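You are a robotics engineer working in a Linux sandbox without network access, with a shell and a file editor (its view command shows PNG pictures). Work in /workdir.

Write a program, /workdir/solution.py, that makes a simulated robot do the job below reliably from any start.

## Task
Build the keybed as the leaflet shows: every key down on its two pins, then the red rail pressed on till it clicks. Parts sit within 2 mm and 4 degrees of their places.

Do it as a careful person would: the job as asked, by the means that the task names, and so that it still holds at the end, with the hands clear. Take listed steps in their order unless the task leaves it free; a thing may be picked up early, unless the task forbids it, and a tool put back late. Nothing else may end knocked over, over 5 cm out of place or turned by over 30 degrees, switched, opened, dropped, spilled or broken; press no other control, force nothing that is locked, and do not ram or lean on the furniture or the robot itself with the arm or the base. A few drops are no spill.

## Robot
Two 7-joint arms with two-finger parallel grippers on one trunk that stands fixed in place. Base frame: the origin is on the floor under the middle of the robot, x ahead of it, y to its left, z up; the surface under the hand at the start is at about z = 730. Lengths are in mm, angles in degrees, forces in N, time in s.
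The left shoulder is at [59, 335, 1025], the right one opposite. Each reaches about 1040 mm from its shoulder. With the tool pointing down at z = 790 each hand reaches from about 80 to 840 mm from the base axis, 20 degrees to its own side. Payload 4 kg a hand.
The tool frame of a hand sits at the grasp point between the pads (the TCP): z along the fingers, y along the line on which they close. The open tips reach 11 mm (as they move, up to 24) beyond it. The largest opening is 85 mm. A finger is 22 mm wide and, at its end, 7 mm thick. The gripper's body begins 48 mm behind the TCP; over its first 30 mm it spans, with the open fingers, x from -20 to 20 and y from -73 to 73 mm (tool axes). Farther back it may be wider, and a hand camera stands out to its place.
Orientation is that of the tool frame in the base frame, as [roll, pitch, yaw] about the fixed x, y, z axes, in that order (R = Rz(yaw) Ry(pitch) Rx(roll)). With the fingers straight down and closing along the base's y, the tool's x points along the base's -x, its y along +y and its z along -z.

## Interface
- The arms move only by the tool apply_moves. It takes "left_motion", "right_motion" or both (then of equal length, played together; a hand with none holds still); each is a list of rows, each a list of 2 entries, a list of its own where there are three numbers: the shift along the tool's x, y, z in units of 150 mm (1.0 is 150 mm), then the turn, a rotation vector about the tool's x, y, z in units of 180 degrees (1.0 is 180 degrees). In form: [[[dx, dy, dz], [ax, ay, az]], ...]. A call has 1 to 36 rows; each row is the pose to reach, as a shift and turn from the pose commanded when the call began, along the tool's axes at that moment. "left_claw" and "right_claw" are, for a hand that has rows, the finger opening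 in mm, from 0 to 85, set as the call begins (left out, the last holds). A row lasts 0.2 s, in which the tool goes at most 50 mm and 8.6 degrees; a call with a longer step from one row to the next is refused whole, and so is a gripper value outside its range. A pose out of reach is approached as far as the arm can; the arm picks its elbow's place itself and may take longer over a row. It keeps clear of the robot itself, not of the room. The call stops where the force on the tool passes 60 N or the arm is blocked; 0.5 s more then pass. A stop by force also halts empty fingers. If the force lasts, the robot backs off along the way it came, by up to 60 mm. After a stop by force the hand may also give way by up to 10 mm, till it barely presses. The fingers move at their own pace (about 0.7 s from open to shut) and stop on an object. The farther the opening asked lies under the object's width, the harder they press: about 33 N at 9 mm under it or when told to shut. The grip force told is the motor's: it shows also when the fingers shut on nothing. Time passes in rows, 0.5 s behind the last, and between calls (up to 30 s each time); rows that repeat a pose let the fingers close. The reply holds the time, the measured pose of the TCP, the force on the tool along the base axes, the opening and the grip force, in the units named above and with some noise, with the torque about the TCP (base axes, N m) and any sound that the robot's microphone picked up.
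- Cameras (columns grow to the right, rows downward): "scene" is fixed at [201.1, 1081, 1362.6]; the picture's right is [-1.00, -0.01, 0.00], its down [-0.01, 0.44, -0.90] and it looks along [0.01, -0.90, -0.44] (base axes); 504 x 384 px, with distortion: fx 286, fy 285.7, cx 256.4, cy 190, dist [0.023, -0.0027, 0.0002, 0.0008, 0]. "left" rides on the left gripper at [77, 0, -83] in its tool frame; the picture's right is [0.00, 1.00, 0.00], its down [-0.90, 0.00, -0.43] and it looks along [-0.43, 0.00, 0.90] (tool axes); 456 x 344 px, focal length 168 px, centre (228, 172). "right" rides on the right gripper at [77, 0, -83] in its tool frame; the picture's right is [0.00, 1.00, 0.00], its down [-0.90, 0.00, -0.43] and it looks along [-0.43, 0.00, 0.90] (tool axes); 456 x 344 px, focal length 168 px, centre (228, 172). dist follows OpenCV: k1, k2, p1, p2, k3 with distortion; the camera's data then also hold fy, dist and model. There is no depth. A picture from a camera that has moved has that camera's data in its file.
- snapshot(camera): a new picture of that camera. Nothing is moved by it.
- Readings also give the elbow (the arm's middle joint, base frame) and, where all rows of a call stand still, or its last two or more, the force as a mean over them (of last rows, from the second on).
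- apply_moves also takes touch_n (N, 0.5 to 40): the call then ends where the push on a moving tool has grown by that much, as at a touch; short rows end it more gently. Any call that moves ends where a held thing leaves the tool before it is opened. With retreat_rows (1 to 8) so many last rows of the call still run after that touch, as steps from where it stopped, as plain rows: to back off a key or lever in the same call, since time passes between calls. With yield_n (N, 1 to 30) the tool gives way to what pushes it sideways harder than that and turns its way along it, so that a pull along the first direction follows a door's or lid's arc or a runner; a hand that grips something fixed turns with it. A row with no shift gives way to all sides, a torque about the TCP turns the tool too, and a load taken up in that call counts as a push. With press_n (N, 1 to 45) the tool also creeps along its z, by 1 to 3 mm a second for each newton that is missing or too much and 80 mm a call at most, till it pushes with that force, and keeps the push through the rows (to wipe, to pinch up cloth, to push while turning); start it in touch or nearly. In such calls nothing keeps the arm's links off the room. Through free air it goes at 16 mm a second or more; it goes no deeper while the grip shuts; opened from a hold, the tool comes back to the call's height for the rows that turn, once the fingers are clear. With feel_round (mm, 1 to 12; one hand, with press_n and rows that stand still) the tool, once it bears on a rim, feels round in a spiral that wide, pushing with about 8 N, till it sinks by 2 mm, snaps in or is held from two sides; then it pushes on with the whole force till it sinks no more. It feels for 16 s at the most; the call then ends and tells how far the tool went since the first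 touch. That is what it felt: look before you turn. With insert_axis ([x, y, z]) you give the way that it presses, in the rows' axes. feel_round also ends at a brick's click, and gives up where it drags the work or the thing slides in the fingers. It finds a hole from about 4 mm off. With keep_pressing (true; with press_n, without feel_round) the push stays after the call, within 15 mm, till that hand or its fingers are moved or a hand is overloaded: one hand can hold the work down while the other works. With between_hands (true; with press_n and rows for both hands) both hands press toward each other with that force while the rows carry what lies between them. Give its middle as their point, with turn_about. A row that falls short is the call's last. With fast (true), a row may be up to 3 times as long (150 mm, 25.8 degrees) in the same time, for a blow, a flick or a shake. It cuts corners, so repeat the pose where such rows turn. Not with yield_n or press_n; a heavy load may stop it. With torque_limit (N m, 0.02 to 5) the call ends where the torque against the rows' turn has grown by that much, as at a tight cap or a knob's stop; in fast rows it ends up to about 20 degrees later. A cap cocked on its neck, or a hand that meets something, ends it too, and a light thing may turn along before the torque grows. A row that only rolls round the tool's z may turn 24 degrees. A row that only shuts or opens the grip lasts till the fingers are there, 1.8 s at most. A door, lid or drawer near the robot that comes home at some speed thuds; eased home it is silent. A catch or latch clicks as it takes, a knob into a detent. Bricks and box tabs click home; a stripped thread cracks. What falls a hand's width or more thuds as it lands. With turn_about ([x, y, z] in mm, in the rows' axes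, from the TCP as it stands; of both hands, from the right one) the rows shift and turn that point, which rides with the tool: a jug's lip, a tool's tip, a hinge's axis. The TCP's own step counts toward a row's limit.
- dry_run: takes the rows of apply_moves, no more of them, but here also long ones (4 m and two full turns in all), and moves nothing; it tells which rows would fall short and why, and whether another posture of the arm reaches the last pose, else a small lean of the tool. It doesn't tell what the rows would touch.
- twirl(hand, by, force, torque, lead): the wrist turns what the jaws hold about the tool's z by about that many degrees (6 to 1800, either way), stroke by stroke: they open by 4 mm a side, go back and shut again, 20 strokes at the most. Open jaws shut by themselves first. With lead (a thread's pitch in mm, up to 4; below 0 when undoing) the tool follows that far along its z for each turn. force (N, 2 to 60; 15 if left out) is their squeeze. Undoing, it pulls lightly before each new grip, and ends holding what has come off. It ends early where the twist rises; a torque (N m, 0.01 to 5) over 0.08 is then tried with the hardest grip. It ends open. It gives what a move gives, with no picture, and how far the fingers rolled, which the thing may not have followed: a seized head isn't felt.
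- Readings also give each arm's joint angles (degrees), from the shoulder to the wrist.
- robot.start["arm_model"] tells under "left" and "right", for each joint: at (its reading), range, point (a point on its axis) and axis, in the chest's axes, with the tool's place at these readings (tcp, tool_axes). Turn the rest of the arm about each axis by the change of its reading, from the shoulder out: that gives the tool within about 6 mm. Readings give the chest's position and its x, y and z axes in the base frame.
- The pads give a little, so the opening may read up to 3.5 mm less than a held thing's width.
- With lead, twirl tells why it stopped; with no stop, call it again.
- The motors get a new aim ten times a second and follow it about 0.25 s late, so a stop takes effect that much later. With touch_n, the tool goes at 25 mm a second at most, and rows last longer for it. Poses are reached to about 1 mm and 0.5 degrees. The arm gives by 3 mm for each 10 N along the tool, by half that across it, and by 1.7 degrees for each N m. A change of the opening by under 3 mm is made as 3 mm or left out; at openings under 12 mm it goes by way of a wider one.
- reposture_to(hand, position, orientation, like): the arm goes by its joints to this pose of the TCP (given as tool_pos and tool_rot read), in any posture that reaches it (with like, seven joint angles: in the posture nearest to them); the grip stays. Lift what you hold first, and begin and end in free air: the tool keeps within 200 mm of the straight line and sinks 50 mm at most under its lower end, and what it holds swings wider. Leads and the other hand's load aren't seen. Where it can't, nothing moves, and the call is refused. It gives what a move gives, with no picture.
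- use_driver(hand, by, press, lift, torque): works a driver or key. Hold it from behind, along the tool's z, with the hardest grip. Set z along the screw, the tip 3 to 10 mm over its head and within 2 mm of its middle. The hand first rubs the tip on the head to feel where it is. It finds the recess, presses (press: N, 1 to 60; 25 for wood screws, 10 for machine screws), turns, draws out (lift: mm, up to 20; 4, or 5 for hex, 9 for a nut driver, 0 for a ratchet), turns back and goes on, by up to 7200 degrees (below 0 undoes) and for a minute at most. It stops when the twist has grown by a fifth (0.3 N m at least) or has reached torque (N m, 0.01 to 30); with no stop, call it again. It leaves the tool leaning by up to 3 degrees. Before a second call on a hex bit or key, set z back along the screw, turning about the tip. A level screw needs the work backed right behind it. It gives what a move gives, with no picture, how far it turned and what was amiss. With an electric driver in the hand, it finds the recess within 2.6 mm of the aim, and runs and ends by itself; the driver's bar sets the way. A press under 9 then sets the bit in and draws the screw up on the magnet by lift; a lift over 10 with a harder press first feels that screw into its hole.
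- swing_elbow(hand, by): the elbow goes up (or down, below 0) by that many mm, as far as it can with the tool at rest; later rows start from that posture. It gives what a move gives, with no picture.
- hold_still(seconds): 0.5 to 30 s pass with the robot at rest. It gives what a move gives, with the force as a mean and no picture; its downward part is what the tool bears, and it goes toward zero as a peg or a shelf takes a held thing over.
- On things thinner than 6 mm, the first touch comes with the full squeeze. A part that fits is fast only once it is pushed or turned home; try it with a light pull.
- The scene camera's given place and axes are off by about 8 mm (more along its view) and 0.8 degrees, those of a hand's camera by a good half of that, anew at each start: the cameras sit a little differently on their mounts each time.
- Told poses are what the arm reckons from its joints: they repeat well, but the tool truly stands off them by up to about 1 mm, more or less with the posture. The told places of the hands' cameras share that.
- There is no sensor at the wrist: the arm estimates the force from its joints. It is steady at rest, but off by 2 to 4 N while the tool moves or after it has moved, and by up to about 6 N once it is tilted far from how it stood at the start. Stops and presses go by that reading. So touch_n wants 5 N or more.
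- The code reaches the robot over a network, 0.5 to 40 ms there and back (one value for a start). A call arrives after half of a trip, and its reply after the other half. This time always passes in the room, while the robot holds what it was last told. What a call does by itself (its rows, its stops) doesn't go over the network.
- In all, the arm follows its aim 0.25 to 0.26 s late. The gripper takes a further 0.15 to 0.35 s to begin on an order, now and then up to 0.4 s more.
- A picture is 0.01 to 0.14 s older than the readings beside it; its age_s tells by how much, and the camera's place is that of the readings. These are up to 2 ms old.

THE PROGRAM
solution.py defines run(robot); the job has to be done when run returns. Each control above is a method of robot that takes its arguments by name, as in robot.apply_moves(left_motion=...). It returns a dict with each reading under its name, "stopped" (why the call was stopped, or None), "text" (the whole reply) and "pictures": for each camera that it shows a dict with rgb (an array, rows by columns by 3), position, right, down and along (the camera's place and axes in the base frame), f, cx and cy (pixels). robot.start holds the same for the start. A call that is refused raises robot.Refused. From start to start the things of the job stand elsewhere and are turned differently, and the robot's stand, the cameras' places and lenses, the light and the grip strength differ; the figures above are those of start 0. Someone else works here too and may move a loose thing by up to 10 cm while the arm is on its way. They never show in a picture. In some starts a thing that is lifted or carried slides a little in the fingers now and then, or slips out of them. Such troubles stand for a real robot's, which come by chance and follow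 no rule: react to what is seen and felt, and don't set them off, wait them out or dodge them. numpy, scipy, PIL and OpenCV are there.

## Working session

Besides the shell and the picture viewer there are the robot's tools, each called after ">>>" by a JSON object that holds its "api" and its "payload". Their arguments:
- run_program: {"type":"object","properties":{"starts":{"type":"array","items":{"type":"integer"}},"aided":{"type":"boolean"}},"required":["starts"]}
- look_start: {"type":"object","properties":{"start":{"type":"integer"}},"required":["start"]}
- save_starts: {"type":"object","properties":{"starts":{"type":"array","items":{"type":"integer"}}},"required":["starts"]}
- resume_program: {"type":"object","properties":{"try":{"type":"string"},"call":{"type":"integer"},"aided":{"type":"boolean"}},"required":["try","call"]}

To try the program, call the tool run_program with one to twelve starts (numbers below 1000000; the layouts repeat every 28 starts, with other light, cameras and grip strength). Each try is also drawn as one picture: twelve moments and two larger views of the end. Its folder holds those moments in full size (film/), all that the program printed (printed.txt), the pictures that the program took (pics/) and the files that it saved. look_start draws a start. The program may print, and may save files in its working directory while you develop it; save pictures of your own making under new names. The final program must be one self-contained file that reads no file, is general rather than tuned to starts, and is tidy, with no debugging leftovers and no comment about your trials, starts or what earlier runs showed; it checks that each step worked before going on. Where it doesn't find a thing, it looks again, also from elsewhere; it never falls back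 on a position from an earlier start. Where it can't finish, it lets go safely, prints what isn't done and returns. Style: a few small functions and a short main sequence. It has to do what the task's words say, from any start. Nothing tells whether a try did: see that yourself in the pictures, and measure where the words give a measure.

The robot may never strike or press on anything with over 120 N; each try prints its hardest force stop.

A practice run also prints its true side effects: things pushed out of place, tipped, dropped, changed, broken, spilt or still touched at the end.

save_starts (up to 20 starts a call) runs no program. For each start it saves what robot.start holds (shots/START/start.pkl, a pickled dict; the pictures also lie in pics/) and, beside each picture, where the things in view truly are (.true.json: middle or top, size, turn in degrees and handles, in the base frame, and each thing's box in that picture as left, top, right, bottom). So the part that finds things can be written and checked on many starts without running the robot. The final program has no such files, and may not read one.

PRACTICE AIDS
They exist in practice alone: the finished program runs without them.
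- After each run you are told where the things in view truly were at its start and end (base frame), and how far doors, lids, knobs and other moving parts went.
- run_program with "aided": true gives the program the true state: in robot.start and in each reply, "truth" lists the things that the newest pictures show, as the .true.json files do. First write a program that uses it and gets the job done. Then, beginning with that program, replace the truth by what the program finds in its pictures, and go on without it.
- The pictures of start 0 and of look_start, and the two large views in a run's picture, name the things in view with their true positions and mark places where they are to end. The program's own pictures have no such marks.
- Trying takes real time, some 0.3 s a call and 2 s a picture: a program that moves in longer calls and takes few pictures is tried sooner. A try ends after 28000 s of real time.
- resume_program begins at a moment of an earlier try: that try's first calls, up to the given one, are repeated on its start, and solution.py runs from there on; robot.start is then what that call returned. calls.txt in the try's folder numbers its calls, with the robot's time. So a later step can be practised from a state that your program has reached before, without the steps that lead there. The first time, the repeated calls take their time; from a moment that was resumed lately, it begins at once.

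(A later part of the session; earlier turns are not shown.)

>>> {"api": "run_program", "payload": {"starts": [1,2,3,5,7,10,14,19,21,27], "aided": true}}

```text
start 1: the program ran to its end; ended at 832 s after 477 calls; force stops 0; side effects: none; picture: runs/012_start1/film.png
truly, at the start (base frame, mm): keybed frame middle [639.0, -180.0, 747.0], turned -90.0 degrees; low c piano key middle [358.0, 6.0, 738.0], turned 174.0 degrees; black piano key middle [448.0, 153.0, 744.0], turned 75.0 degrees; d piano key middle [459.0, -50.0, 738.0], turned -89.0 degrees; black piano key middle [537.0, -503.0, 744.0], turned 83.0 degrees; e piano key middle [459.0, -310.0, 738.0], turned -87.0 degrees; f piano key middle [703.0, -8.0, 738.0], turned 89.0 degrees; black piano key middle [646.0, 130.0, 744.0], turned 61.0 degrees; g piano key middle [459.0, -362.0, 738.0], turned -93.0 degrees; black piano key middle [355.0, -229.0, 744.0], turned -178.0 degrees; a piano key middle [459.0, 2.0, 738.0], turned -92.0 degrees; black piano key middle [734.0, 56.0, 744.0], turned -52.0 degrees; b piano key middle [459.0, -258.0, 738.0], turned -93.0 degrees; high c piano key middle [441.0, -175.0, 738.0], turned -113.0 degrees; key rail middle [643.0, -445.0, 739.0], turned -84.0 degrees; brown mailer left inner wall middle [495.0, -550.0, 731.0], turned to -0.0 degrees (shut 90.0, open 0.0)
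truly, at the end (base frame, mm): keybed frame middle [639.0, -180.0, 747.0], turned -90.0 degrees; low c piano key middle [642.0, -97.0, 751.0], turned -90.0 degrees; d piano key middle [643.0, -121.0, 751.0], turned -90.0 degrees; e piano key middle [643.0, -145.0, 751.0], turned -90.0 degrees; high c piano key middle [643.0, -263.0, 751.0], turned -90.0 degrees; key rail middle [703.0, -179.0, 763.0], turned 90.0 degrees; model hip block middle [465.0, 390.0, 742.0], turned -78.0 degrees; brown mailer left front ear middle [425.0, -624.0, 731.0], turned to -0.0 degrees (shut 90.0, open 0.0); brown mailer left inner wall middle [495.0, -550.0, 731.0], turned to -0.0 degrees (shut 90.0, open 0.0); brown mailer left wall top middle [495.0, -580.0, 731.0], turned to -0.0 degrees (shut 90.0, open 0.0); brown mailer left outer wall middle [495.0, -611.0, 731.0], turned to -0.0 degrees (shut 90.0, open 0.0); claw arm middle [455.0, 251.0, 759.0], turned -75.0 degrees; brown mailer front wall middle [424.0, -715.0, 731.0], turned to 0.0 degrees (shut 90.0, open 0.0); brown mailer left back ear middle [565.0, -624.0, 731.0], turned to 0.0 degrees (shut 90.0, open 0.0); brown mailer middle [495.0, -715.0, 731.0], turned -90.0 degrees; model base middle [617.0, 370.0, 741.0], turned -90.0 degrees
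truly, parts that move: brown mailer left inner wall turns from 90 (shut) to 0 (open) degrees: -0 at the start, -0 to -0 on the way, -0 at the end; brown mailer left wall top turns from 90 (shut) to 0 (open) degrees: -0 at the start, -0 to -0 on the way, -0 at the end; brown mailer left outer wall turns from 90 (shut) to 0 (open) degrees: -0 at the start, -0 to -0 on the way, -0 at the end; brown mailer back wall turns from 90 (shut) to 0 (open) degrees: -0 at the start, -0 to -0 on the way, -0 at the end; brown mailer left lid wing turns from 90 (shut) to 0 (open) degrees: 0 at the start, 0 to 0 on the way, 0 at the end; brown mailer left front ear turns from 90 (shut) to 0 (open) degrees: -0 at the start, -0 to -0 on the way, -0 at the end; brown mailer front wall turns from 90 (shut) to 0 (open) degrees: 0 at the start, 0 to 0 on the way, 0 at the end; brown mailer left back ear turns from 90 (shut) to 0 (open) degrees: 0 at the start, 0 to 0 on the way, 0 at the end
Trying again: the right arm was stopped on its way
Trying again: no rail is to be seen
Trying again: no rail is to be seen
Not done: rail

start 2: the program ran to its end; ended at 1001 s after 552 calls; force stops 0; side effects: none; picture: runs/012_start2/film.png
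truly, at the start (base frame, mm): keybed frame middle [661.0, -135.0, 747.0], turned -63.0 degrees; low c piano key middle [452.0, -117.0, 738.0], turned -72.0 degrees; black piano key middle [559.0, 202.0, 744.0], turned 74.0 degrees; d piano key middle [371.0, 55.0, 738.0], turned 178.0 degrees; black piano key middle [705.0, -451.0, 744.0], turned -128.0 degrees; e piano key middle [459.0, -260.0, 738.0], turned -87.0 degrees; f piano key middle [627.0, -308.0, 738.0], turned 97.0 degrees; black piano key middle [642.0, 136.0, 744.0], turned -178.0 degrees; g piano key middle [464.0, -306.0, 738.0], turned -93.0 degrees; black piano key middle [717.0, 93.0, 744.0], turned -57.0 degrees; a piano key middle [419.0, -43.0, 738.0], turned -88.0 degrees; black piano key middle [561.0, 108.0, 744.0], turned 114.0 degrees; b piano key middle [439.0, -205.0, 738.0], turned -92.0 degrees; high c piano key middle [393.0, 209.0, 738.0], turned 4.0 degrees; key rail middle [521.0, -404.0, 739.0], turned 18.0 degrees; brown mailer left inner wall middle [495.0, -501.0, 731.0], turned to -0.0 degrees (shut 90.0, open 0.0)
truly, at the end (base frame, mm): keybed frame middle [662.0, -135.0, 747.0], turned -63.0 degrees; low c piano key middle [627.0, -61.0, 751.0], turned -63.0 degrees; f piano key middle [659.0, -123.0, 751.0], turned -63.0 degrees; black piano key middle [666.0, -83.0, 757.0], turned -63.0 degrees; high c piano key middle [702.0, -207.0, 751.0], turned -63.0 degrees; key rail middle [719.0, -106.0, 763.0], turned 117.0 degrees; model hip block middle [465.0, 440.0, 742.0], turned -78.0 degrees; brown mailer left front ear middle [425.0, -574.0, 731.0], turned to -0.0 degrees (shut 90.0, open 0.0); brown mailer left inner wall middle [495.0, -501.0, 731.0],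 turned to -0.0 degrees (shut 90.0, open 0.0); brown mailer left wall top middle [495.0, -531.0, 731.0], turned to -0.0 degrees (shut 90.0, open 0.0); brown mailer left outer wall middle [495.0, -561.0, 731.0], turned to -0.0 degrees (shut 90.0, open 0.0); claw arm middle [455.0, 301.0, 759.0], turned -75.0 degrees; brown mailer front wall middle [424.0, -665.0, 731.0], turned to 0.0 degrees (shut 90.0, open 0.0); brown mailer middle [495.0, -665.0, 731.0], turned -90.0 degrees; brown mailer left back ear middle [565.0, -574.0, 731.0], turned to 0.0 degrees (shut 90.0, open 0.0); bent model leg middle [566.0, 285.0, 769.0], turned -70.0 degrees
truly, parts that move: brown mailer left inner wall turns from 90 (shut) to 0 (open) degrees: -0 at the start, -0 to -0 on the way, -0 at the end; brown mailer left front ear turns from 90 (shut) to 0 (open) degrees: -0 at the start, -0 to -0 on the way, -0 at the end; brown mailer left lid wing turns from 90 (shut) to 0 (open) degrees: 0 at the start, 0 to 0 on the way, 0 at the end; brown mailer left wall top turns from 90 (shut) to 0 (open) degrees: -0 at the start, -0 to -0 on the way, -0 at the end; brown mailer left outer wall turns from 90 (shut) to 0 (open) degrees: -0 at the start, -0 to -0 on the way, -0 at the end; brown mailer left back ear turns from 90 (shut) to 0 (open) degrees: 0 at the start, 0 to 0 on the way, 0 at the end; brown mailer back wall turns from 90 (shut) to 0 (open) degrees: -0 at the start, -0 to -0 on the way, -0 at the end; brown mailer front wall turns from 90 (shut) to 0 (open) degrees: 0 at the start, 0 to 0 on the way, 0 at the end
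Trying again: the G key is not in the fingers
Trying again: the rail does not go onto its pins
Trying again: the right arm was stopped on its way
Trying again: no rail is to be seen
Not done: rail

start 3: the program ran to its end; ended at 652 s after 357 calls; force stops 0; side effects: none; picture: runs/012_start3/film.png
truly, at the start (base frame, mm): keybed frame middle [691.0, -23.0, 747.0], turned -90.0 degrees; low c piano key middle [494.0, -41.0, 738.0], turned -75.0 degrees; black piano key middle [464.0, 199.0, 744.0], turned -99.0 degrees; d piano key middle [482.0, 100.0, 738.0], turned -89.0 degrees; black piano key middle [795.0, -190.0, 744.0], turned -99.0 degrees; e piano key middle [494.0, -202.0, 738.0], turned -90.0 degrees; f piano key middle [513.0, 146.0, 738.0], turned 89.0 degrees; black piano key middle [783.0, 196.0, 744.0], turned -46.0 degrees; g piano key middle [486.0, -328.0, 738.0], turned 151.0 degrees; black piano key middle [462.0, 283.0, 744.0], turned 48.0 degrees; a piano key middle [585.0, 284.0, 738.0], turned -103.0 degrees; black piano key middle [685.0, 178.0, 744.0], turned -92.0 degrees; b piano key middle [501.0, -141.0, 738.0], turned -95.0 degrees; high c piano key middle [493.0, 45.0, 738.0], turned -92.0 degrees; key rail middle [700.0, -336.0, 739.0], turned 126.0 degrees; claw arm middle [505.0, 401.0, 759.0], turned -75.0 degrees
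truly, at the end (base frame, mm): keybed frame middle [691.0, -23.0, 747.0], turned -90.0 degrees; low c piano key middle [695.0, 59.0, 751.0], turned -90.0 degrees; black piano key middle [719.0, -20.0, 757.0], turned -90.0 degrees; d piano key middle [695.0, 35.0, 751.0], turned -90.0 degrees; black piano key middle [719.0, -46.0, 757.0], turned -90.0 degrees; e piano key middle [695.0, 12.0, 751.0], turned -90.0 degrees; f piano key middle [695.0, -12.0, 751.0], turned -90.0 degrees; black piano key middle [719.0, -74.0, 757.0], turned -90.0 degrees; g piano key middle [695.0, -35.0, 751.0], turned -90.0 degrees; black piano key middle [719.0, 21.0, 757.0], turned -90.0 degrees; a piano key middle [695.0, -58.0, 751.0], turned -90.0 degrees; black piano key middle [720.0, 50.0, 757.0], turned -90.0 degrees; b piano key middle [695.0, -82.0, 751.0], turned -90.0 degrees; high c piano key middle [695.0, -106.0, 751.0], turned -90.0 degrees; key rail middle [755.0, -23.0, 763.0], turned -90.0 degrees; brown mailer left front ear middle [475.0, -474.0, 731.0], turned to -0.0 degrees (shut 90.0, open 0.0)
truly, parts that move: brown mailer left front ear turns from 90 (shut) to 0 (open) degrees: -0 at the start, -0 to -0 on the way, -0 at the end; brown mailer left inner wall turns from 90 (shut) to 0 (open) degrees: -0 at the start, -0 to -0 on the way, -0 at the end; brown mailer left lid wing turns from 90 (shut) to 0 (open) degrees: 0 at the start, 0 to 0 on the way, 0 at the end

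start 5: the program ran to its end; ended at 1396 s after 742 calls; force stops 0; side effects: none; picture: runs/012_start5/film.png
truly, at the start (base frame, mm): keybed frame middle [729.0, -181.0, 747.0], turned -89.0 degrees; low c piano key middle [509.0, -235.0, 738.0], turned -111.0 degrees; black piano key middle [501.0, 60.0, 744.0], turned 92.0 degrees; d piano key middle [484.0, 7.0, 738.0], turned 90.0 degrees; black piano key middle [516.0, -448.0, 744.0], turned -85.0 degrees; e piano key middle [500.0, -313.0, 738.0], turned -90.0 degrees; f piano key middle [555.0, -130.0, 738.0], turned -93.0 degrees; black piano key middle [660.0, 4.0, 744.0], turned 101.0 degrees; g piano key middle [503.0, -370.0, 738.0], turned -83.0 degrees; black piano key middle [578.0, 122.0, 744.0], turned 47.0 degrees; a piano key middle [763.0, 35.0, 738.0], turned 22.0 degrees; black piano key middle [678.0, 97.0, 744.0], turned 143.0 degrees; b piano key middle [549.0, -492.0, 738.0], turned 86.0 degrees; high c piano key middle [529.0, -64.0, 738.0], turned -97.0 degrees; key rail middle [744.0, -482.0, 739.0], turned -40.0 degrees; brown mailer left inner wall middle [545.0, -550.0, 731.0], turned to -0.0 degrees (shut 90.0, open 0.0)
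truly, at the end (base frame, mm): keybed frame middle [708.0, -184.0, 747.0], turned -92.0 degrees; key rail middle [772.0, -185.0, 763.0], turned 88.0 degrees; model hip block middle [515.0, 390.0, 742.0], turned -78.0 degrees; brown mailer left front ear middle [475.0, -624.0, 731.0], turned to -0.0 degrees (shut 90.0, open 0.0); brown mailer left inner wall middle [545.0, -550.0, 731.0], turned to -0.0 degrees (shut 90.0, open 0.0); brown mailer left wall top middle [545.0, -580.0, 731.0], turned to -0.0 degrees (shut 90.0, open 0.0); brown mailer left outer wall middle [545.0, -611.0, 731.0], turned to -0.0 degrees (shut 90.0, open 0.0); claw arm middle [505.0, 251.0, 759.0], turned -75.0 degrees; brown mailer front wall middle [474.0, -715.0, 731.0], turned to 0.0 degrees (shut 90.0, open 0.0); brown mailer middle [545.0, -715.0, 731.0], turned -90.0 degrees; brown mailer left back ear middle [615.0, -624.0, 731.0], turned to 0.0 degrees (shut 90.0, open 0.0); model base middle [667.0, 370.0, 741.0], turned -90.0 degrees; brown mailer right front ear middle [475.0, -806.0, 731.0], turned to -0.0 degrees (shut 90.0, open 0.0); bent model leg middle [616.0, 235.0, 769.0], turned -70.0 degrees; brown mailer back wall middle [617.0, -715.0, 731.0], turned to -0.0 degrees (shut 90.0, open 0.0)
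truly, parts that move: brown mailer left inner wall turns from 90 (shut) to 0 (open) degrees: -0 at the start, -0 to -0 on the way, -0 at the end; brown mailer left lid wing turns from 90 (shut) to 0 (open) degrees: 0 at the start, 0 to 0 on the way, 0 at the end; brown mailer left wall top turns from 90 (shut) to 0 (open) degrees: -0 at the start, -0 to -0 on the way, -0 at the end; brown mailer front wall turns from 90 (shut) to 0 (open) degrees: 0 at the start, 0 to 0 on the way, 0 at the end; brown mailer left outer wall turns from 90 (shut) to 0 (open) degrees: -0 at the start, -0 to -0 on the way, -0 at the end; brown mailer left front ear turns from 90 (shut) to 0 (open) degrees: -0 at the start, -0 to -0 on the way, -0 at the end; brown mailer left back ear turns from 90 (shut) to 0 (open) degrees: 0 at the start, 0 to 0 on the way, 0 at the end; brown mailer right front ear turns from 90 (shut) to 0 (open) degrees: -0 at the start, -0 to -0 on the way, -0 at the end
Trying again: the fingers came down on something beside the F key
Trying again: the right arm was stopped on its way
Trying again: the right arm was stopped on its way
Trying again: the right arm was stopped on its way
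Trying again: the right arm was stopped on its way
Trying again: no rail is to be seen
Trying again: no rail is to be seen
Not done: rail

start 7: the program ran to its end; ended at 897 s after 459 calls; force stops 0; side effects: none; picture: runs/012_start7/film.png
truly, at the start (base frame, mm): keybed frame middle [687.0, -48.0, 747.0], turned -83.0 degrees; low c piano key middle [499.0, -58.0, 738.0], turned 88.0 degrees; black piano key middle [446.0, 279.0, 744.0], turned 23.0 degrees; d piano key middle [588.0, 125.0, 738.0], turned -101.0 degrees; black piano key middle [467.0, -306.0, 744.0], turned 113.0 degrees; e piano key middle [639.0, -292.0, 738.0], turned 107.0 degrees; f piano key middle [511.0, -156.0, 738.0], turned 90.0 degrees; black piano key middle [780.0, 145.0, 744.0], turned -160.0 degrees; g piano key middle [589.0, -214.0, 738.0], turned 77.0 degrees; black piano key middle [456.0, 164.0, 744.0], turned 97.0 degrees; a piano key middle [546.0, 249.0, 738.0], turned 168.0 degrees; black piano key middle [700.0, 239.0, 744.0], turned -98.0 degrees; b piano key middle [510.0, -114.0, 738.0], turned -91.0 degrees; high c piano key middle [741.0, 292.0, 738.0], turned 95.0 degrees; key rail middle [762.0, -349.0, 739.0], turned 104.0 degrees; claw arm middle [505.0, 401.0, 759.0], turned -75.0 degrees
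truly, at the end (base frame, mm): keybed frame middle [687.0, -48.0, 747.0], turned -83.0 degrees; low c piano key middle [681.0, 34.0, 751.0], turned -83.0 degrees; black piano key middle [706.0, 28.0, 757.0], turned -83.0 degrees; d piano key middle [683.0, 11.0, 751.0], turned -83.0 degrees; black piano key middle [710.0, -1.0, 757.0], turned -83.0 degrees; e piano key middle [686.0, -12.0, 751.0], turned -83.0 degrees; f piano key middle [688.0, -36.0, 751.0], turned -83.0 degrees; black piano key middle [718.0, -68.0, 757.0], turned -83.0 degrees; g piano key middle [692.0, -60.0, 751.0], turned -83.0 degrees; black piano key middle [715.0, -41.0, 757.0], turned -84.0 degrees; a piano key middle [695.0, -83.0, 751.0], turned -83.0 degrees; black piano key middle [721.0, -95.0, 757.0], turned -83.0 degrees; b piano key middle [698.0, -106.0, 751.0], turned -83.0 degrees; high c piano key middle [701.0, -130.0, 751.0], turned -83.0 degrees; key rail middle [751.0, -41.0, 763.0], turned -83.0 degrees; brown mailer left front ear middle [475.0, -474.0, 731.0], turned to -0.0 degrees (shut 90.0, open 0.0)
truly, parts that move: brown mailer left front ear turns from 90 (shut) to 0 (open) degrees: -0 at the start, -0 to -0 on the way, -0 at the end; brown mailer left inner wall turns from 90 (shut) to 0 (open) degrees: -0 at the start, -0 to -0 on the way, -0 at the end; brown mailer left lid wing turns from 90 (shut) to 0 (open) degrees: 0 at the start, 0 to 0 on the way, 0 at the end; brown mailer left back ear turns from 90 (shut) to 0 (open) degrees: 0 at the start, 0 to 0 on the way, 0 at the end; brown mailer tuck flap turns from 90 (shut) to 0 (open) degrees: -0 at the start, -0 to -0 on the way, -0 at the end; brown mailer left wall top turns from 90 (shut) to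 0 (open) degrees: -0 at the start, -0 to -0 on the way, -0 at the end; brown mailer front wall turns from 90 (shut) to 0 (open) degrees: 0 at the start, 0 to 0 on the way, 0 at the end; brown mailer left outer wall turns from 90 (shut) to 0 (open) degrees: -0 at the start, -0 to -0 on the way, -0 at the end
Trying again: the left arm was stopped on its way
eback (most recent call last):
  File "solution.py", line 906, in run
    _run(_Robot(robot))
    ~~~~^^^^^^^^^^^^^^^
  File "solution.py", line 830, in run
    recover(bench)
    ~~~~~~~^^^^^^^
  File "solution.py", line 804, in recover
    arm.park()
    ~~~~~~~~^^
  File "solution.py", line 492, in park
    self.travel(pose(330, 480 * self.sign, 980, 90 * self.sign))
    ~~~~~~~~~~~^^^^^^^^^^^^^^^^^^^^^^^^^^^^^^^^^^^^^^^^^^^^^^^^^
  File "solution.py", line 480, in travel
    raise Mishap(f"the {self.side} arm was stopped on its way")
<run_path>.Mishap: the right arm was stopped on its way

start 10: the program ran to its end; ended at 686 s after 386 calls; force stops 0; side effects: none; picture: runs/012_start10/film.png
truly, at the start (base frame, mm): keybed frame middle [689.0, -105.0, 747.0], turned 90.0 degrees; low c piano key middle [457.0, -100.0, 738.0], turned -91.0 degrees; black piano key middle [584.0, 76.0, 744.0], turned 169.0 degrees; d piano key middle [442.0, 139.0, 738.0], turned 88.0 degrees; black piano key middle [442.0, -363.0, 744.0], turned 86.0 degrees; e piano key middle [427.0, -264.0, 738.0], turned -165.0 degrees; f piano key middle [448.0, -45.0, 738.0], turned -81.0 degrees; black piano key middle [755.0, 90.0, 744.0], turned 114.0 degrees; g piano key middle [701.0, -384.0, 738.0], turned -31.0 degrees; black piano key middle [723.0, 157.0, 744.0], turned 85.0 degrees; a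 piano key middle [499.0, 240.0, 738.0], turned 133.0 degrees; black piano key middle [508.0, 20.0, 744.0], turned -104.0 degrees; b piano key middle [507.0, -158.0, 738.0], turned -98.0 degrees; high c piano key middle [542.0, -263.0, 738.0], turned -177.0 degrees; key rail middle [693.0, -277.0, 739.0], turned 180.0 degrees; bent model leg middle [566.0, 335.0, 769.0], turned -70.0 degrees
truly, at the end (base frame, mm): keybed frame middle [689.0, -105.0, 747.0], turned 90.0 degrees; high c piano key middle [685.0, -23.0, 751.0], turned 90.0 degrees; key rail middle [625.0, -106.0, 763.0], turned -90.0 degrees; brown mailer left front ear middle [425.0, -524.0, 731.0], turned to -0.0 degrees (shut 90.0, open 0.0); model hip block middle [465.0, 490.0, 742.0], turned -78.0 degrees; claw arm middle [455.0, 351.0, 759.0], turned -75.0 degrees; brown mailer front wall middle [424.0, -615.0, 731.0], turned to 0.0 degrees (shut 90.0, open 0.0); brown mailer left wall top middle [495.0, -481.0, 731.0], turned to -0.0 degrees (shut 90.0, open 0.0); brown mailer left inner wall middle [495.0, -451.0, 731.0], turned to -0.0 degrees (shut 90.0, open 0.0); brown mailer left outer wall middle [495.0, -511.0, 731.0], turned to -0.0 degrees (shut 90.0, open 0.0); brown mailer middle [495.0, -615.0, 731.0], turned -90.0 degrees; brown mailer left back ear middle [565.0, -524.0, 731.0], turned to 0.0 degrees (shut 90.0, open 0.0); brown mailer right front ear middle [425.0, -706.0, 731.0], turned to -0.0 degrees (shut 90.0, open 0.0); brown mailer back wall middle [567.0, -615.0, 731.0], turned to -0.0 degrees (shut 90.0, open 0.0); model base middle [617.0, 470.0, 741.0], turned -90.0 degrees; brown mailer right outer wall middle [495.0, -719.0, 731.0], turned to -0.0 degrees (shut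 90.0, open 0.0)
truly, parts that move: brown mailer left front ear turns from 90 (shut) to 0 (open) degrees: -0 at the start, -0 to -0 on the way, -0 at the end; brown mailer left inner wall turns from 90 (shut) to 0 (open) degrees: -0 at the start, -0 to -0 on the way, -0 at the end; brown mailer left back ear turns from 90 (shut) to 0 (open) degrees: 0 at the start, 0 to 0 on the way, 0 at the end; brown mailer left lid wing turns from 90 (shut) to 0 (open) degrees: 0 at the start, 0 to 0 on the way, 0 at the end; brown mailer left wall top turns from 90 (shut) to 0 (open) degrees: -0 at the start, -0 to -0 on the way, -0 at the end; brown mailer lid turns from 90 (shut) to 0 (open) degrees: -0 at the start, -0 to -0 on the way, -0 at the end; brown mailer front wall turns from 90 (shut) to 0 (open) degrees: 0 at the start, 0 to 0 on the way, 0 at the end; brown mailer tuck flap turns from 90 (shut) to 0 (open) degrees: -0 at the start, -0 to -0 on the way, -0 at the end
Trying again: the right arm was stopped on its way
Trying again: the right arm was stopped on its way
Trying again: no rail is to be seen
Not done: rail

start 14: the program ran to its end; ended at 296 s after 134 calls; force stops 0; side effects: none; picture: runs/012_start14/film.png
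truly, at the start (base frame, mm): keybed frame middle [663.0, -46.0, 747.0], turned 8.0 degrees; low c piano key middle [459.0, -106.0, 738.0], turned -87.0 degrees; black piano key middle [496.0, 146.0, 744.0], turned -85.0 degrees; d piano key middle [615.0, -234.0, 738.0], turned -81.0 degrees; black piano key middle [434.0, -369.0, 744.0], turned 12.0 degrees; e piano key middle [451.0, -208.0, 738.0], turned -91.0 degrees; f piano key middle [457.0, -43.0, 738.0], turned -95.0 degrees; black piano key middle [681.0, 90.0, 744.0], turned 64.0 degrees; g piano key middle [481.0, -298.0, 738.0], turned -91.0 degrees; black piano key middle [600.0, 206.0, 744.0], turned -65.0 degrees; a piano key middle [375.0, 103.0, 738.0], turned 164.0 degrees; black piano key middle [487.0, 213.0, 744.0], turned 130.0 degrees; b piano key middle [459.0, -162.0, 738.0], turned -84.0 degrees; high c piano key middle [529.0, 88.0, 738.0], turned -97.0 degrees; key rail middle [629.0, -350.0, 739.0], turned 173.0 degrees; brown mailer left inner wall middle [495.0, -450.0, 731.0], turned to -0.0 degrees (shut 90.0, open 0.0)
truly, at the end (base frame, mm): keybed frame middle [663.0, -46.0, 747.0], turned 8.0 degrees; low c piano key middle [459.0, -106.0, 738.0], turned -87.0 degrees; black piano key middle [496.0, 146.0, 744.0], turned -85.0 degrees; d piano key middle [615.0, -234.0, 738.0], turned -81.0 degrees; black piano key middle [434.0, -369.0, 744.0], turned 12.0 degrees; e piano key middle [451.0, -208.0, 738.0], turned -91.0 degrees; f piano key middle [457.0, -43.0, 738.0], turned -95.0 degrees; black piano key middle [681.0, 90.0, 744.0], turned 64.0 degrees; g piano key middle [481.0, -298.0, 738.0], turned -91.0 degrees; black piano key middle [600.0, 206.0, 744.0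], turned -65.0 degrees; a piano key middle [375.0, 103.0, 738.0], turned 164.0 degrees; black piano key middle [487.0, 213.0, 744.0], turned 130.0 degrees; b piano key middle [459.0, -162.0, 738.0], turned -84.0 degrees; high c piano key middle [529.0, 88.0, 738.0], turned -97.0 degrees; key rail middle [629.0, -350.0, 739.0], turned 173.0 degrees; brown mailer left front ear middle [425.0, -524.0, 731.0], turned to -0.0 degrees (shut 90.0, open 0.0)
truly, parts that move: brown mailer left inner wall turns from 90 (shut) to 0 (open) degrees: -0 at the start, -0 to -0 on the way, -0 at the end; brown mailer left front ear turns from 90 (shut) to 0 (open) degrees: -0 at the start, -0 to -0 on the way, -0 at the end; brown mailer left lid wing turns from 90 (shut) to 0 (open) degrees: 0 at the start, 0 to 0 on the way, 0 at the end
Trying again: no C3 key is to be seen
Trying again: no C3 key is to be seen
Trying again: the frame is not to be seen
Not done: C3 key, D key, E key, F key, G key, A key, B key, C4 key, black key, black key, black key, black key, black key, rail

start 19: the program ran to its end; ended at 805 s after 424 calls; force stops 0; side effects: none; picture: runs/012_start19/film.png
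truly, at the start (base frame, mm): keybed frame middle [671.0, -102.0, 747.0], turned -76.0 degrees; low c piano key middle [462.0, -105.0, 738.0], turned -86.0 degrees; black piano key middle [458.0, 256.0, 744.0], turned -46.0 degrees; d piano key middle [444.0, 59.0, 738.0], turned -76.0 degrees; black piano key middle [368.0, -347.0, 744.0], turned 11.0 degrees; e piano key middle [459.0, -228.0, 738.0], turned 88.0 degrees; f piano key middle [450.0, -53.0, 738.0], turned -88.0 degrees; black piano key middle [670.0, 214.0, 744.0], turned 173.0 degrees; g piano key middle [485.0, -378.0, 738.0], turned 120.0 degrees; black piano key middle [769.0, 129.0, 744.0], turned -6.0 degrees; a piano key middle [467.0, 168.0, 738.0], turned 93.0 degrees; black piano key middle [693.0, 77.0, 744.0], turned 73.0 degrees; b piano key middle [459.0, -164.0, 738.0], turned -82.0 degrees; high c piano key middle [452.0, 3.0, 738.0], turned -92.0 degrees; key rail middle [649.0, -379.0, 739.0], turned 55.0 degrees; bent model leg middle [566.0, 335.0, 769.0], turned -70.0 degrees
truly, at the end (base frame, mm): keybed frame middle [671.0, -102.0, 747.0], turned -76.0 degrees; low c piano key middle [654.0, -22.0, 751.0], turned -76.0 degrees; black piano key middle [542.0, -95.0, 736.0], turned -99.0 degrees; f piano key middle [671.0, -90.0, 751.0], turned -76.0 degrees; g piano key middle [677.0, -113.0, 751.0], turned -76.0 degrees; black piano key middle [769.0, 129.0, 744.0], turned -6.0 degrees; key rail middle [649.0, -379.0, 739.0], turned 55.0 degrees; brown mailer left front ear middle [425.0, -524.0, 731.0], turned to -0.0 degrees (shut 90.0, open 0.0); model hip block middle [465.0, 490.0, 742.0], turned -78.0 degrees; claw arm middle [455.0, 351.0, 759.0], turned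 -75.0 degrees; brown mailer front wall middle [424.0, -615.0, 731.0], turned to 0.0 degrees (shut 90.0, open 0.0); brown mailer left wall top middle [495.0, -480.0, 731.0], turned to -0.0 degrees (shut 90.0, open 0.0); brown mailer left inner wall middle [495.0, -450.0, 731.0], turned to -0.0 degrees (shut 90.0, open 0.0); brown mailer left outer wall middle [495.0, -511.0, 731.0], turned to -0.0 degrees (shut 90.0, open 0.0); brown mailer middle [495.0, -615.0, 731.0], turned -90.0 degrees; brown mailer left back ear middle [565.0, -524.0, 731.0], turned to 0.0 degrees (shut 90.0, open 0.0)
truly, parts that move: brown mailer left front ear turns from 90 (shut) to 0 (open) degrees: -0 at the start, -0 to -0 on the way, -0 at the end; brown mailer left inner wall turns from 90 (shut) to 0 (open) degrees: -0 at the start, -0 to -0 on the way, -0 at the end; brown mailer left back ear turns from 90 (shut) to 0 (open) degrees: 0 at the start, 0 to 0 on the way, 0 at the end; brown mailer left lid wing turns from 90 (shut) to 0 (open) degrees: 0 at the start, 0 to 0 on the way, 0 at the end; brown mailer left wall top turns from 90 (shut) to 0 (open) degrees: -0 at the start, -0 to -0 on the way, -0 at the end; brown mailer tuck flap turns from 90 (shut) to 0 (open) degrees: -0 at the start, -0 to -0 on the way, -0 at the end; brown mailer front wall turns from 90 (shut) to 0 (open) degrees: 0 at the start, 0 to 0 on the way, 0 at the end; brown mailer left outer wall turns from 90 (shut) to 0 (open) degrees: -0 at the start, -0 to -0 on the way, -0 at the end
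Trying again: the C3 key is not where it was
Trying again: the right arm was stopped on its way
Trying again: the black key is not in the fingers
Trying again: the fingers came down on something beside the black key
Not done: black key, black key, black key, rail

start 21: the program ran to its end; ended at 546 s after 270 calls; force stops 0; side effects: none; picture: runs/012_start21/film.png
truly, at the start (base frame, mm): keybed frame middle [718.0, -19.0, 747.0], turned -75.0 degrees; low c piano key middle [525.0, -48.0, 738.0], turned -90.0 degrees; black piano key middle [651.0, 240.0, 744.0], turned -126.0 degrees; d piano key middle [498.0, 317.0, 738.0], turned 120.0 degrees; black piano key middle [468.0, -250.0, 744.0], turned -45.0 degrees; e piano key middle [509.0, -160.0, 738.0], turned -87.0 degrees; f piano key middle [509.0, -4.0, 738.0], turned -92.0 degrees; black piano key middle [413.0, 200.0, 744.0], turned 174.0 degrees; g piano key middle [585.0, -284.0, 738.0], turned -70.0 degrees; black piano key middle [659.0, 299.0, 744.0], turned -89.0 degrees; a piano key middle [514.0, 143.0, 738.0], turned -92.0 degrees; black piano key middle [861.0, 186.0, 744.0], turned -34.0 degrees; b piano key middle [484.0, -89.0, 738.0], turned -91.0 degrees; high c piano key middle [511.0, 72.0, 738.0], turned -66.0 degrees; key rail middle [742.0, -284.0, 739.0], turned -90.0 degrees; claw arm middle [505.0, 401.0, 759.0], turned -75.0 degrees
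truly, at the end (base frame, mm): keybed frame middle [718.0, -19.0, 747.0], turned -75.0 degrees; low c piano key middle [700.0, 61.0, 751.0], turned -75.0 degrees; black piano key middle [651.0, 240.0, 744.0], turned -126.0 degrees; d piano key middle [706.0, 39.0, 751.0], turned -75.0 degrees; black piano key middle [468.0, -250.0, 744.0], turned -45.0 degrees; e piano key middle [712.0, 16.0, 751.0], turned -75.0 degrees; f piano key middle [718.0, -7.0, 751.0], turned -75.0 degrees; black piano key middle [413.0, 200.0, 744.0], turned 174.0 degrees; g piano key middle [724.0, -29.0, 751.0], turned -75.0 degrees; black piano key middle [659.0, 299.0, 744.0], turned -89.0 degrees; a piano key middle [730.0, -52.0, 751.0], turned -75.0 degrees; black piano key middle [861.0, 186.0, 744.0], turned -34.0 degrees; b piano key middle [484.0, -89.0, 738.0], turned -91.0 degrees; high c piano key middle [511.0, 72.0, 738.0], turned -66.0 degrees; key rail middle [742.0, -284.0, 739.0], turned -90.0 degrees; brown mailer left front ear middle [475.0, -474.0, 731.0], turned to -0.0 degrees (shut 90.0, open 0.0)
truly, parts that move: brown mailer left front ear turns from 90 (shut) to 0 (open) degrees: -0 at the start, -0 to -0 on the way, -0 at the end; brown mailer left inner wall turns from 90 (shut) to 0 (open) degrees: -0 at the start, -0 to -0 on the way, -0 at the end; brown mailer left back ear turns from 90 (shut) to 0 (open) degrees: 0 at the start, 0 to 0 on the way, 0 at the end; brown mailer left lid wing turns from 90 (shut) to 0 (open) degrees: 0 at the start, 0 to 0 on the way, 0 at the end; brown mailer front wall turns from 90 (shut) to 0 (open) degrees: 0 at the start, 0 to 0 on the way, 0 at the end; brown mailer left outer wall turns from 90 (shut) to 0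 (open) degrees: -0 at the start, -0 to -0 on the way, -0 at the end; brown mailer left wall top turns from 90 (shut) to 0 (open) degrees: -0 at the start, -0 to -0 on the way, -0 at the end; brown mailer back wall turns from 90 (shut) to 0 (open) degrees: -0 at the start, -0 to -0 on the way, -0 at the end
Trying again: the A key stands -1.5 mm off
Trying again: no A key is to be seen
Trying again: no A key is to be seen
Not done: A key, B key, C4 key, black key, black key, black key, black key, black key, rail

start 27: the program ran to its end; ended at 1110 s after 591 calls; force stops 0; side effects: none; picture: runs/012_start27/film.png
truly, at the start (base frame, mm): keybed frame middle [764.0, -244.0, 747.0], turned -174.0 degrees; low c piano key middle [809.0, -18.0, 738.0], turned 169.0 degrees; black piano key middle [681.0, 10.0, 744.0], turned 5.0 degrees; d piano key middle [541.0, 5.0, 738.0], turned -88.0 degrees; black piano key middle [556.0, -269.0, 744.0], turned -94.0 degrees; e piano key middle [727.0, -466.0, 738.0], turned -82.0 degrees; f piano key middle [609.0, -120.0, 738.0], turned -94.0 degrees; black piano key middle [670.0, 102.0, 744.0], turned 59.0 degrees; g piano key middle [555.0, -313.0, 738.0], turned -93.0 degrees; black piano key middle [671.0, 199.0, 744.0], turned 24.0 degrees; a piano key middle [547.0, 94.0, 738.0], turned -71.0 degrees; black piano key middle [788.0, 162.0, 744.0], turned 44.0 degrees; b piano key middle [560.0, -216.0, 738.0], turned -95.0 degrees; high c piano key middle [547.0, -53.0, 738.0], turned -93.0 degrees; key rail middle [719.0, -385.0, 739.0], turned -2.0 degrees; brown mailer left inner wall middle [595.0, -500.0, 731.0], turned to -0.0 degrees (shut 90.0, open 0.0)
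truly, at the end (base frame, mm): keybed frame middle [668.0, -246.0, 747.0], turned -173.0 degrees; low c piano key middle [751.0, -239.0, 751.0], turned -173.0 degrees; black piano key middle [716.0, -268.0, 757.0], turned -173.0 degrees; d piano key middle [727.0, -242.0, 751.0], turned -174.0 degrees; black piano key middle [744.0, -265.0, 757.0], turned -173.0 degrees; e piano key middle [704.0, -245.0, 751.0], turned -173.0 degrees; f piano key middle [680.0, -248.0, 751.0], turned -173.0 degrees; black piano key middle [675.0, -273.0, 757.0], turned -173.0 degrees; g piano key middle [657.0, -250.0, 751.0], turned -174.0 degrees; black piano key middle [648.0, -276.0, 757.0], turned -173.0 degrees; a piano key middle [634.0, -253.0, 751.0], turned -173.0 degrees; black piano key middle [621.0, -279.0, 757.0], turned -173.0 degrees; b piano key middle [610.0, -256.0, 751.0], turned -173.0 degrees; high c piano key middle [587.0, -259.0, 751.0], turned -174.0 degrees; key rail middle [676.0, -309.0, 763.0], turned 7.0 degrees; brown mailer left front ear middle [525.0, -574.0, 731.0], turned to -0.0 degrees (shut 90.0, open 0.0)
truly, parts that move: brown mailer left inner wall turns from 90 (shut) to 0 (open) degrees: -0 at the start, -0 to -0 on the way, -0 at the end; brown mailer left front ear turns from 90 (shut) to 0 (open) degrees: -0 at the start, -0 to -0 on the way, -0 at the end; brown mailer left lid wing turns from 90 (shut) to 0 (open) degrees: 0 at the start, 0 to 0 on the way, 0 at the end
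Trying again: the fingers came down on something beside the D key
Trying again: the right arm was stopped on its way
Trying again: no rail is to be seen
Trying again: no rail is to be seen
Not done: rail
```

```bash
cd /workdir; for s in 1 2 5 7 10 14 19 21 27; do echo "== $s"; grep -B1 -E "MISHAP.*(stopped|came down|in the fingers|pins|stands|where)" runs/012_start$s/log.txt | grep -v "^--" | cut -c1-250 | sed 's/ F \[.*open/ open/'; done
```

```text
== 1
[387]   follow right [702.0, -98.4, 815.1, -299.9, 10.1, 0.0] {} err [3.4, -0.9, 11.8, -0.1, -0.3, -0.5] stop  open 0.0 [] [23.5, 57.3, 16.2, 56.3, -23.0, 61.8, -125.5]
[387] MISHAP the right arm was stopped on its way
== 2
[136]   follow right [478.0, -304.6, 765.1, -182.9, -0.0, -0.0] {'right_claw': 0.0} err [0.2, -0.1, 0.3, -0.1, -0.2, 0.0] stop  open 0.0 [] 
[136] MISHAP the G key is not in the fingers
[431]   follow right [706.4, -80.8, 820.5, -63.1, 10.0, -0.0] {} err [-0.1, 0.4, -0.3, -0.4, 0.0, -0.1] stop  open 24.1 [] 
[431] MISHAP the rail does not go onto its pins
[507]   follow right [751.4, -180.6, 815.7, -2.8, 15.0, -0.0] {} err [5.1, 1.3, 12.9, 0.1, 0.1, 0.1] stop  open 0.0 [] [2.5, 58.9, -28.3, 58.9, 35.4, 55.0, 144.3]
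[507] MISHAP the right arm was stopped on its way
== 5
[155]   follow right [540.5, -119.5, 766.0, -20.2, 5.0, 0.0] {'touch_n': 8} err [0.9, -0.1, 5.6, -0.1, -0.1, -0.0] stop stopped in row 7 (right hand): the force on the tool changed by as muc open 21.9 [] 
[155] MISHAP the fingers came down on something beside the F key
[338]   follow right [713.9, -111.4, 811.9, -1.9, 10.0, 0.1] {} err [-146.5, 134.0, 75.1, -140.6, 17.8, -6.5] stop stopped in row 10 (right hand): the held thing left the tool; the comm open 0.0 ['heard: thud'] 
[338] MISHAP the right arm was stopped on its way
[446]   follow right [727.5, -181.0, 811.1, -1.9, 5.0, 0.0] {} err [-131.8, 261.6, 60.5, 163.1, 9.7, 1.5] stop stopped in row 8 (right hand): the held thing left the tool; the comma open 0.0 [] 
[446] MISHAP the right arm was stopped on its way
[523]   follow right [729.8, -208.0, 810.8, -1.8, 0.0, 0.0] {} err [-57.2, 166.8, 49.7, -132.1, 0.0, 0.1] stop stopped in row 10 (right hand): the held thing left the tool; the comm open 0.0 [] 
[523] MISHAP the right arm was stopped on its way
[653]   follow right [767.4, -100.6, 815.9, -2.0, 20.0, 0.0] {} err [6.5, -0.3, 11.9, -0.2, 0.2, 0.3] stop  open 0.0 [] [18.3, 58.5, -6.4, 55.4, 17.3, 48.5, 147.6]
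[653] MISHAP the right arm was stopped on its way
== 7
[77]   follow left [679.4, 10.2, 811.6, 187.0, -10.0, -0.0] {} err [54.8, -99.6, 58.6, -13.7, -0.3, 2.3] stop stopped in row 6 (left hand): the held thing left the tool; the comman open 0.0 [] 
[77] MISHAP the left arm was stopped on its way
[459]   follow right [330.0, -480.0, 980.0, -90.0, -0.0, 0.0] {} err [0.7, 1.6, 10.8, -0.1, -0.0, 0.2] stop  open 0.0 [] [-42.5, 4.7, -14.3, 112.8, 1.2, 62.5, 117.6]
[459] MISHAP the right arm was stopped on its way
== 10
[340]   follow right [623.5, -190.6, 813.4, -90.2, 0.1, -0.0] {} err [0.5, -0.7, 13.2, -0.3, -0.2, -0.4] stop  open 0.0 [] [4.6, 50.1, -17.7, 73.1, 15.5, 59.4, 65.2]
[340] MISHAP the right arm was stopped on its way
[341]   follow right [330.0, -480.0, 980.0, -90.0, -0.0, 0.0] {} err [-0.9, -0.6, 7.2, -0.4, -0.2, -0.1] stop  open 0.0 [] [-44.4, 4.8, -16.2, 113.3, 1.4, 62.1, 117.2]
[341] MISHAP the right arm was stopped on its way
== 14
== 19
[49]   refine view 20 C3 key moved [2.5, -8.5, 0.0, -7.1, 0.0, 0.0] at [465.1, -113.0, 730.1, -3.4, -0.0, 0.0] support 0.23
[49] MISHAP the C3 key is not where it was
[316]   follow right [671.3, -98.4, 812.6, -165.8, -15.0, 0.0] {} err [-0.0, 1.2, -0.0, -0.2, 0.1, 0.0] stop stopped in row 20 (right hand): the held thing left the tool; the comm open 0.0 [] 
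[316] MISHAP the right arm was stopped on its way
[370]   follow left [259.2, -25.7, 767.9, 7.1, 30.0, -0.0] {'left_claw': 0.0} err [0.9, -0.5, 0.5, 0.1, -0.2, 0.2] stop  open 0.0 [] 
[370] MISHAP the black key is not in the fingers
[423]   follow left [657.9, 345.8, 768.0, 90.5, -25.0, 0.0] {'touch_n': 8} err [-20.3, -6.3, 31.4, -1.2, -0.4, -1.9] stop stopped in row 4 (left hand): the force on the tool changed by as much open 22.1 [] 
[423] MISHAP the fingers came down on something beside the black key
== 21
[181] press -1.5 0s
[181] MISHAP the A key stands -1.5 mm off
== 27
[141]   follow right [555.1, 5.1, 765.3, 2.4, 0.0, -0.0] {'touch_n': 8} err [-0.5, 0.6, 5.5, 0.1, 0.3, 0.4] stop stopped in row 7 (right hand): the force on the tool changed by as muc open 23.2 [] 
[141] MISHAP the fingers came down on something beside the D key
[502]   follow right [755.7, -300.0, 814.7, -173.2, -9.9, 0.0] {} err [-4.1, 0.2, 13.3, -0.2, -0.3, 0.1] stop  open 0.0 [] [-3.6, 58.0, -14.2, 55.1, 13.5, 58.0, -2.6]
[502] MISHAP the right arm was stopped on its way
```

```bash
cd /workdir; grep -A22 "install rail" runs/012_start3/log.txt | tail -9 | cut -c1-200;  tail -75 runs/012_start3/log.txt | grep -vE "^(left|right|chest|time)" | cut -c1-330 | tail -24; for s in 1 2 3 5 7 10 19 21 27; do echo -n "$s: "; grep -E "^\[[0-9]+\] press" runs/012_start$s/log.txt | awk '{printf "%s ",$3}'; echo; done
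```

```text
[338]   follow right [755.6, -110.0, 789.3, -270.3, 30.0, -0.0] {'touch_n': 6} err [4.1, 0.7, 6.4, 0.0, 0.4, -0.0] stop stopped in row 12 (right hand): the force on the tool changed by as mu F [-1.9, 
[339]   refine view 75 frame moved [0.3, -0.1, 0.0, -0.2, -0.0, 0.0] at [691.1, -22.9, 730.1, -0.5, 0.0, 0.0] support 0.49
[339] set_on [0.9, 0.9, 8.2, 0.2, 0.4, -0.0] True 7.6
[340]   follow right [755.5, -110.0, 796.9, -270.3, 30.0, -0.0] {'right_claw': 29.0} err [0.7, -0.2, -0.3, 0.1, -0.1, -0.1] stop  F [-1.9, -0.1, -2.2] open 29.3 [] 
[341]   follow right [755.5, -110.0, 821.9, -270.3, 30.0, -0.0] {} err [0.9, -0.2, 0.1, 0.1, -0.1, -0.2] stop  F [-1.1, 0.8, -2.4] open 29.3 [] 
[342]   follow right [755.5, -110.0, 821.9, -270.3, 30.0, -0.0] {'right_claw': 0.0} err [0.8, -0.2, -0.0, 0.1, -0.1, -0.2] stop  F [-1.1, 0.8, -2.4] open 0.0 [] 
[343]   follow right [748.4, -25.6, 816.1, -165.5, -20.0, -0.0] {} err [-0.5, -0.1, 0.5, 0.1, -0.1, 0.1] stop  F [-1.7, -1.0, -0.6] open 0.0 [] 
[345]   follow right [748.4, -25.6, 758.1, -165.5, -20.0, -0.0] {'touch_n': 35} err [-13.7, -0.4, 37.5, 0.2, -0.6, 0.0] stop  F [-25.8, -11.9, 46.9] open 0.0 [] [21.4, 61.4, -9.9, 56.0, 17.9, 43.8, -2
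[346]   follow right [748.4, -25.6, 818.1, -165.5, -20.0, -0.0] {} err [0.5, -0.1, 0.0, 0.2, -0.1, 0.0] stop  F [-1.7, 0.1, -0.1] open 0.0 [] 
[343]   follow right [748.4, -25.6, 816.1, -165.5, -20.0, -0.0] {} err [-0.5, -0.1, 0.5, 0.1, -0.1, 0.1] stop  F [-1.7, -1.0, -0.6] open 0.0 [] 
[345]   follow right [748.4, -25.6, 758.1, -165.5, -20.0, -0.0] {'touch_n': 35} err [-13.7, -0.4, 37.5, 0.2, -0.6, 0.0] stop  F [-25.8, -11.9, 46.9] open 0.0 [] [21.4, 61.4, -9.9, 56.0, 17.9, 43.8, -20.8]
[346]   follow right [748.4, -25.6, 818.1, -165.5, -20.0, -0.0] {} err [0.5, -0.1, 0.0, 0.2, -0.1, 0.0] stop  F [-1.7, 0.1, -0.1] open 0.0 [] 
[346] press -0.1 0s
[346] time_s: 619.3
[347]   follow right [748.4, -25.6, 818.1, -165.5, -20.0, -0.0] {'right_claw': 0.0} err [0.5, -0.1, 0.0, 0.1, -0.1, 0.1] stop  F [-1.8, 0.2, -0.2] open 0.0 [] 
[348]   follow right [748.3, 56.4, 816.2, -150.5, -25.0, 0.0] {} err [0.0, 0.0, -0.5, -0.1, -0.3, -0.2] stop  F [-1.7, -0.4, -0.4] open 0.0 [] 
[350]   follow right [748.3, 56.4, 758.2, -150.5, -25.0, 0.0] {'touch_n': 35} err [-17.3, -0.4, 35.9, 0.0, -0.7, 0.3] stop  F [-23.9, -14.5, 44.3] open 0.0 [] [23.6, 64.3, -15.3, 52.8, 20.9, 39.3, -11.2]
[351]   follow right [748.3, 56.4, 818.2, -150.5, -25.0, 0.0] {} err [-0.6, -0.9, -0.1, 0.0, 0.0, 0.2] stop  F [-2.4, -0.6, -1.1] open 0.0 [] 
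[351] press -0.2 0s
[351] time_s: 632.4
[352]   follow right [748.3, 56.4, 818.2, -150.5, -25.0, 0.0] {'right_claw': 0.0} err [-0.8, -0.8, 0.1, 0.0, 0.0, 0.2] stop  F [-2.3, -0.4, -1.4] open 0.0 [] 
[353]   follow right [750.2, -111.6, 815.8, -150.5, -15.0, 0.0] {} err [0.3, -0.2, 0.6, 0.0, -0.3, 0.1] stop  F [-1.1, -0.3, 0.1] open 0.0 [] 
[355]   follow right [750.2, -111.6, 757.8, -150.5, -15.0, 0.0] {'touch_n': 35} err [-10.6, -0.3, 38.4, 0.1, -0.2, 0.4] stop  F [-25.1, -8.6, 49.4] open 0.0 [] [8.1, 61.9, -20.4, 55.7, 19.2, 50.1, 3.3]
[356]   follow right [750.2, -111.6, 817.8, -150.5, -15.0, 0.0] {} err [0.0, -0.6, -0.2, 0.0, 0.1, 0.1] stop  F [-0.3, -0.8, -0.9] open 0.0 [] 
[356] press -0.2 0s
[356] time_s: 646.0
[357]   follow right [330.0, -480.0, 980.0, -90.0, -0.0, 0.0] {} err [-1.3, -0.5, 0.6, -0.2, -0.2, -0.2] stop  F [-0.2, 0.8, -1.4] open 0.0 [] [-72.3, 8.6, -48.1, 113.3, 7.1, 61.3, 110.9]
1: -0.6 -0.4 -0.2 -0.3 -0.1 0.0 0.1 0.1 -0.2 0.0 -0.1 -0.0 0.1 0.6 
2: -0.2 -0.1 -0.2 -0.4 -0.5 -0.3 -0.1 -0.3 0.0 -0.2 -0.2 -0.2 -0.1 -0.3 0.2 
3: -0.1 -0.2 -0.5 -0.4 -0.3 -0.3 -0.3 -0.1 -0.6 -0.4 -0.4 -0.4 -0.4 -0.1 -0.2 -0.2 
5: -0.3 -0.3 -0.4 -0.4 -0.5 -0.4 -0.2 -0.4 -0.7 -0.6 -0.2 -0.4 -0.2 0.2 
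7: -0.2 -0.4 -0.2 -0.2 -0.1 -0.3 -0.2 -0.2 -0.2 -0.1 -0.1 -0.3 -0.0 0.1 -0.0 0.3 
10: -0.3 -0.1 -0.2 -0.1 -0.0 -0.1 -0.1 -0.1 0.1 -0.1 -0.1 -0.1 0.1 0.4 
19: -0.2 -0.7 -0.6 -0.6 -0.6 -0.5 -0.4 -0.5 -0.5 0.1 
21: 0.1 -0.1 -0.2 -1.2 -1.4 -1.5 
27: -0.2 -0.2 -0.2 -0.6 -0.7 -0.3 -0.6 -0.7 0.1 -0.2 -0.1 0.1 -0.3 0.5 
```

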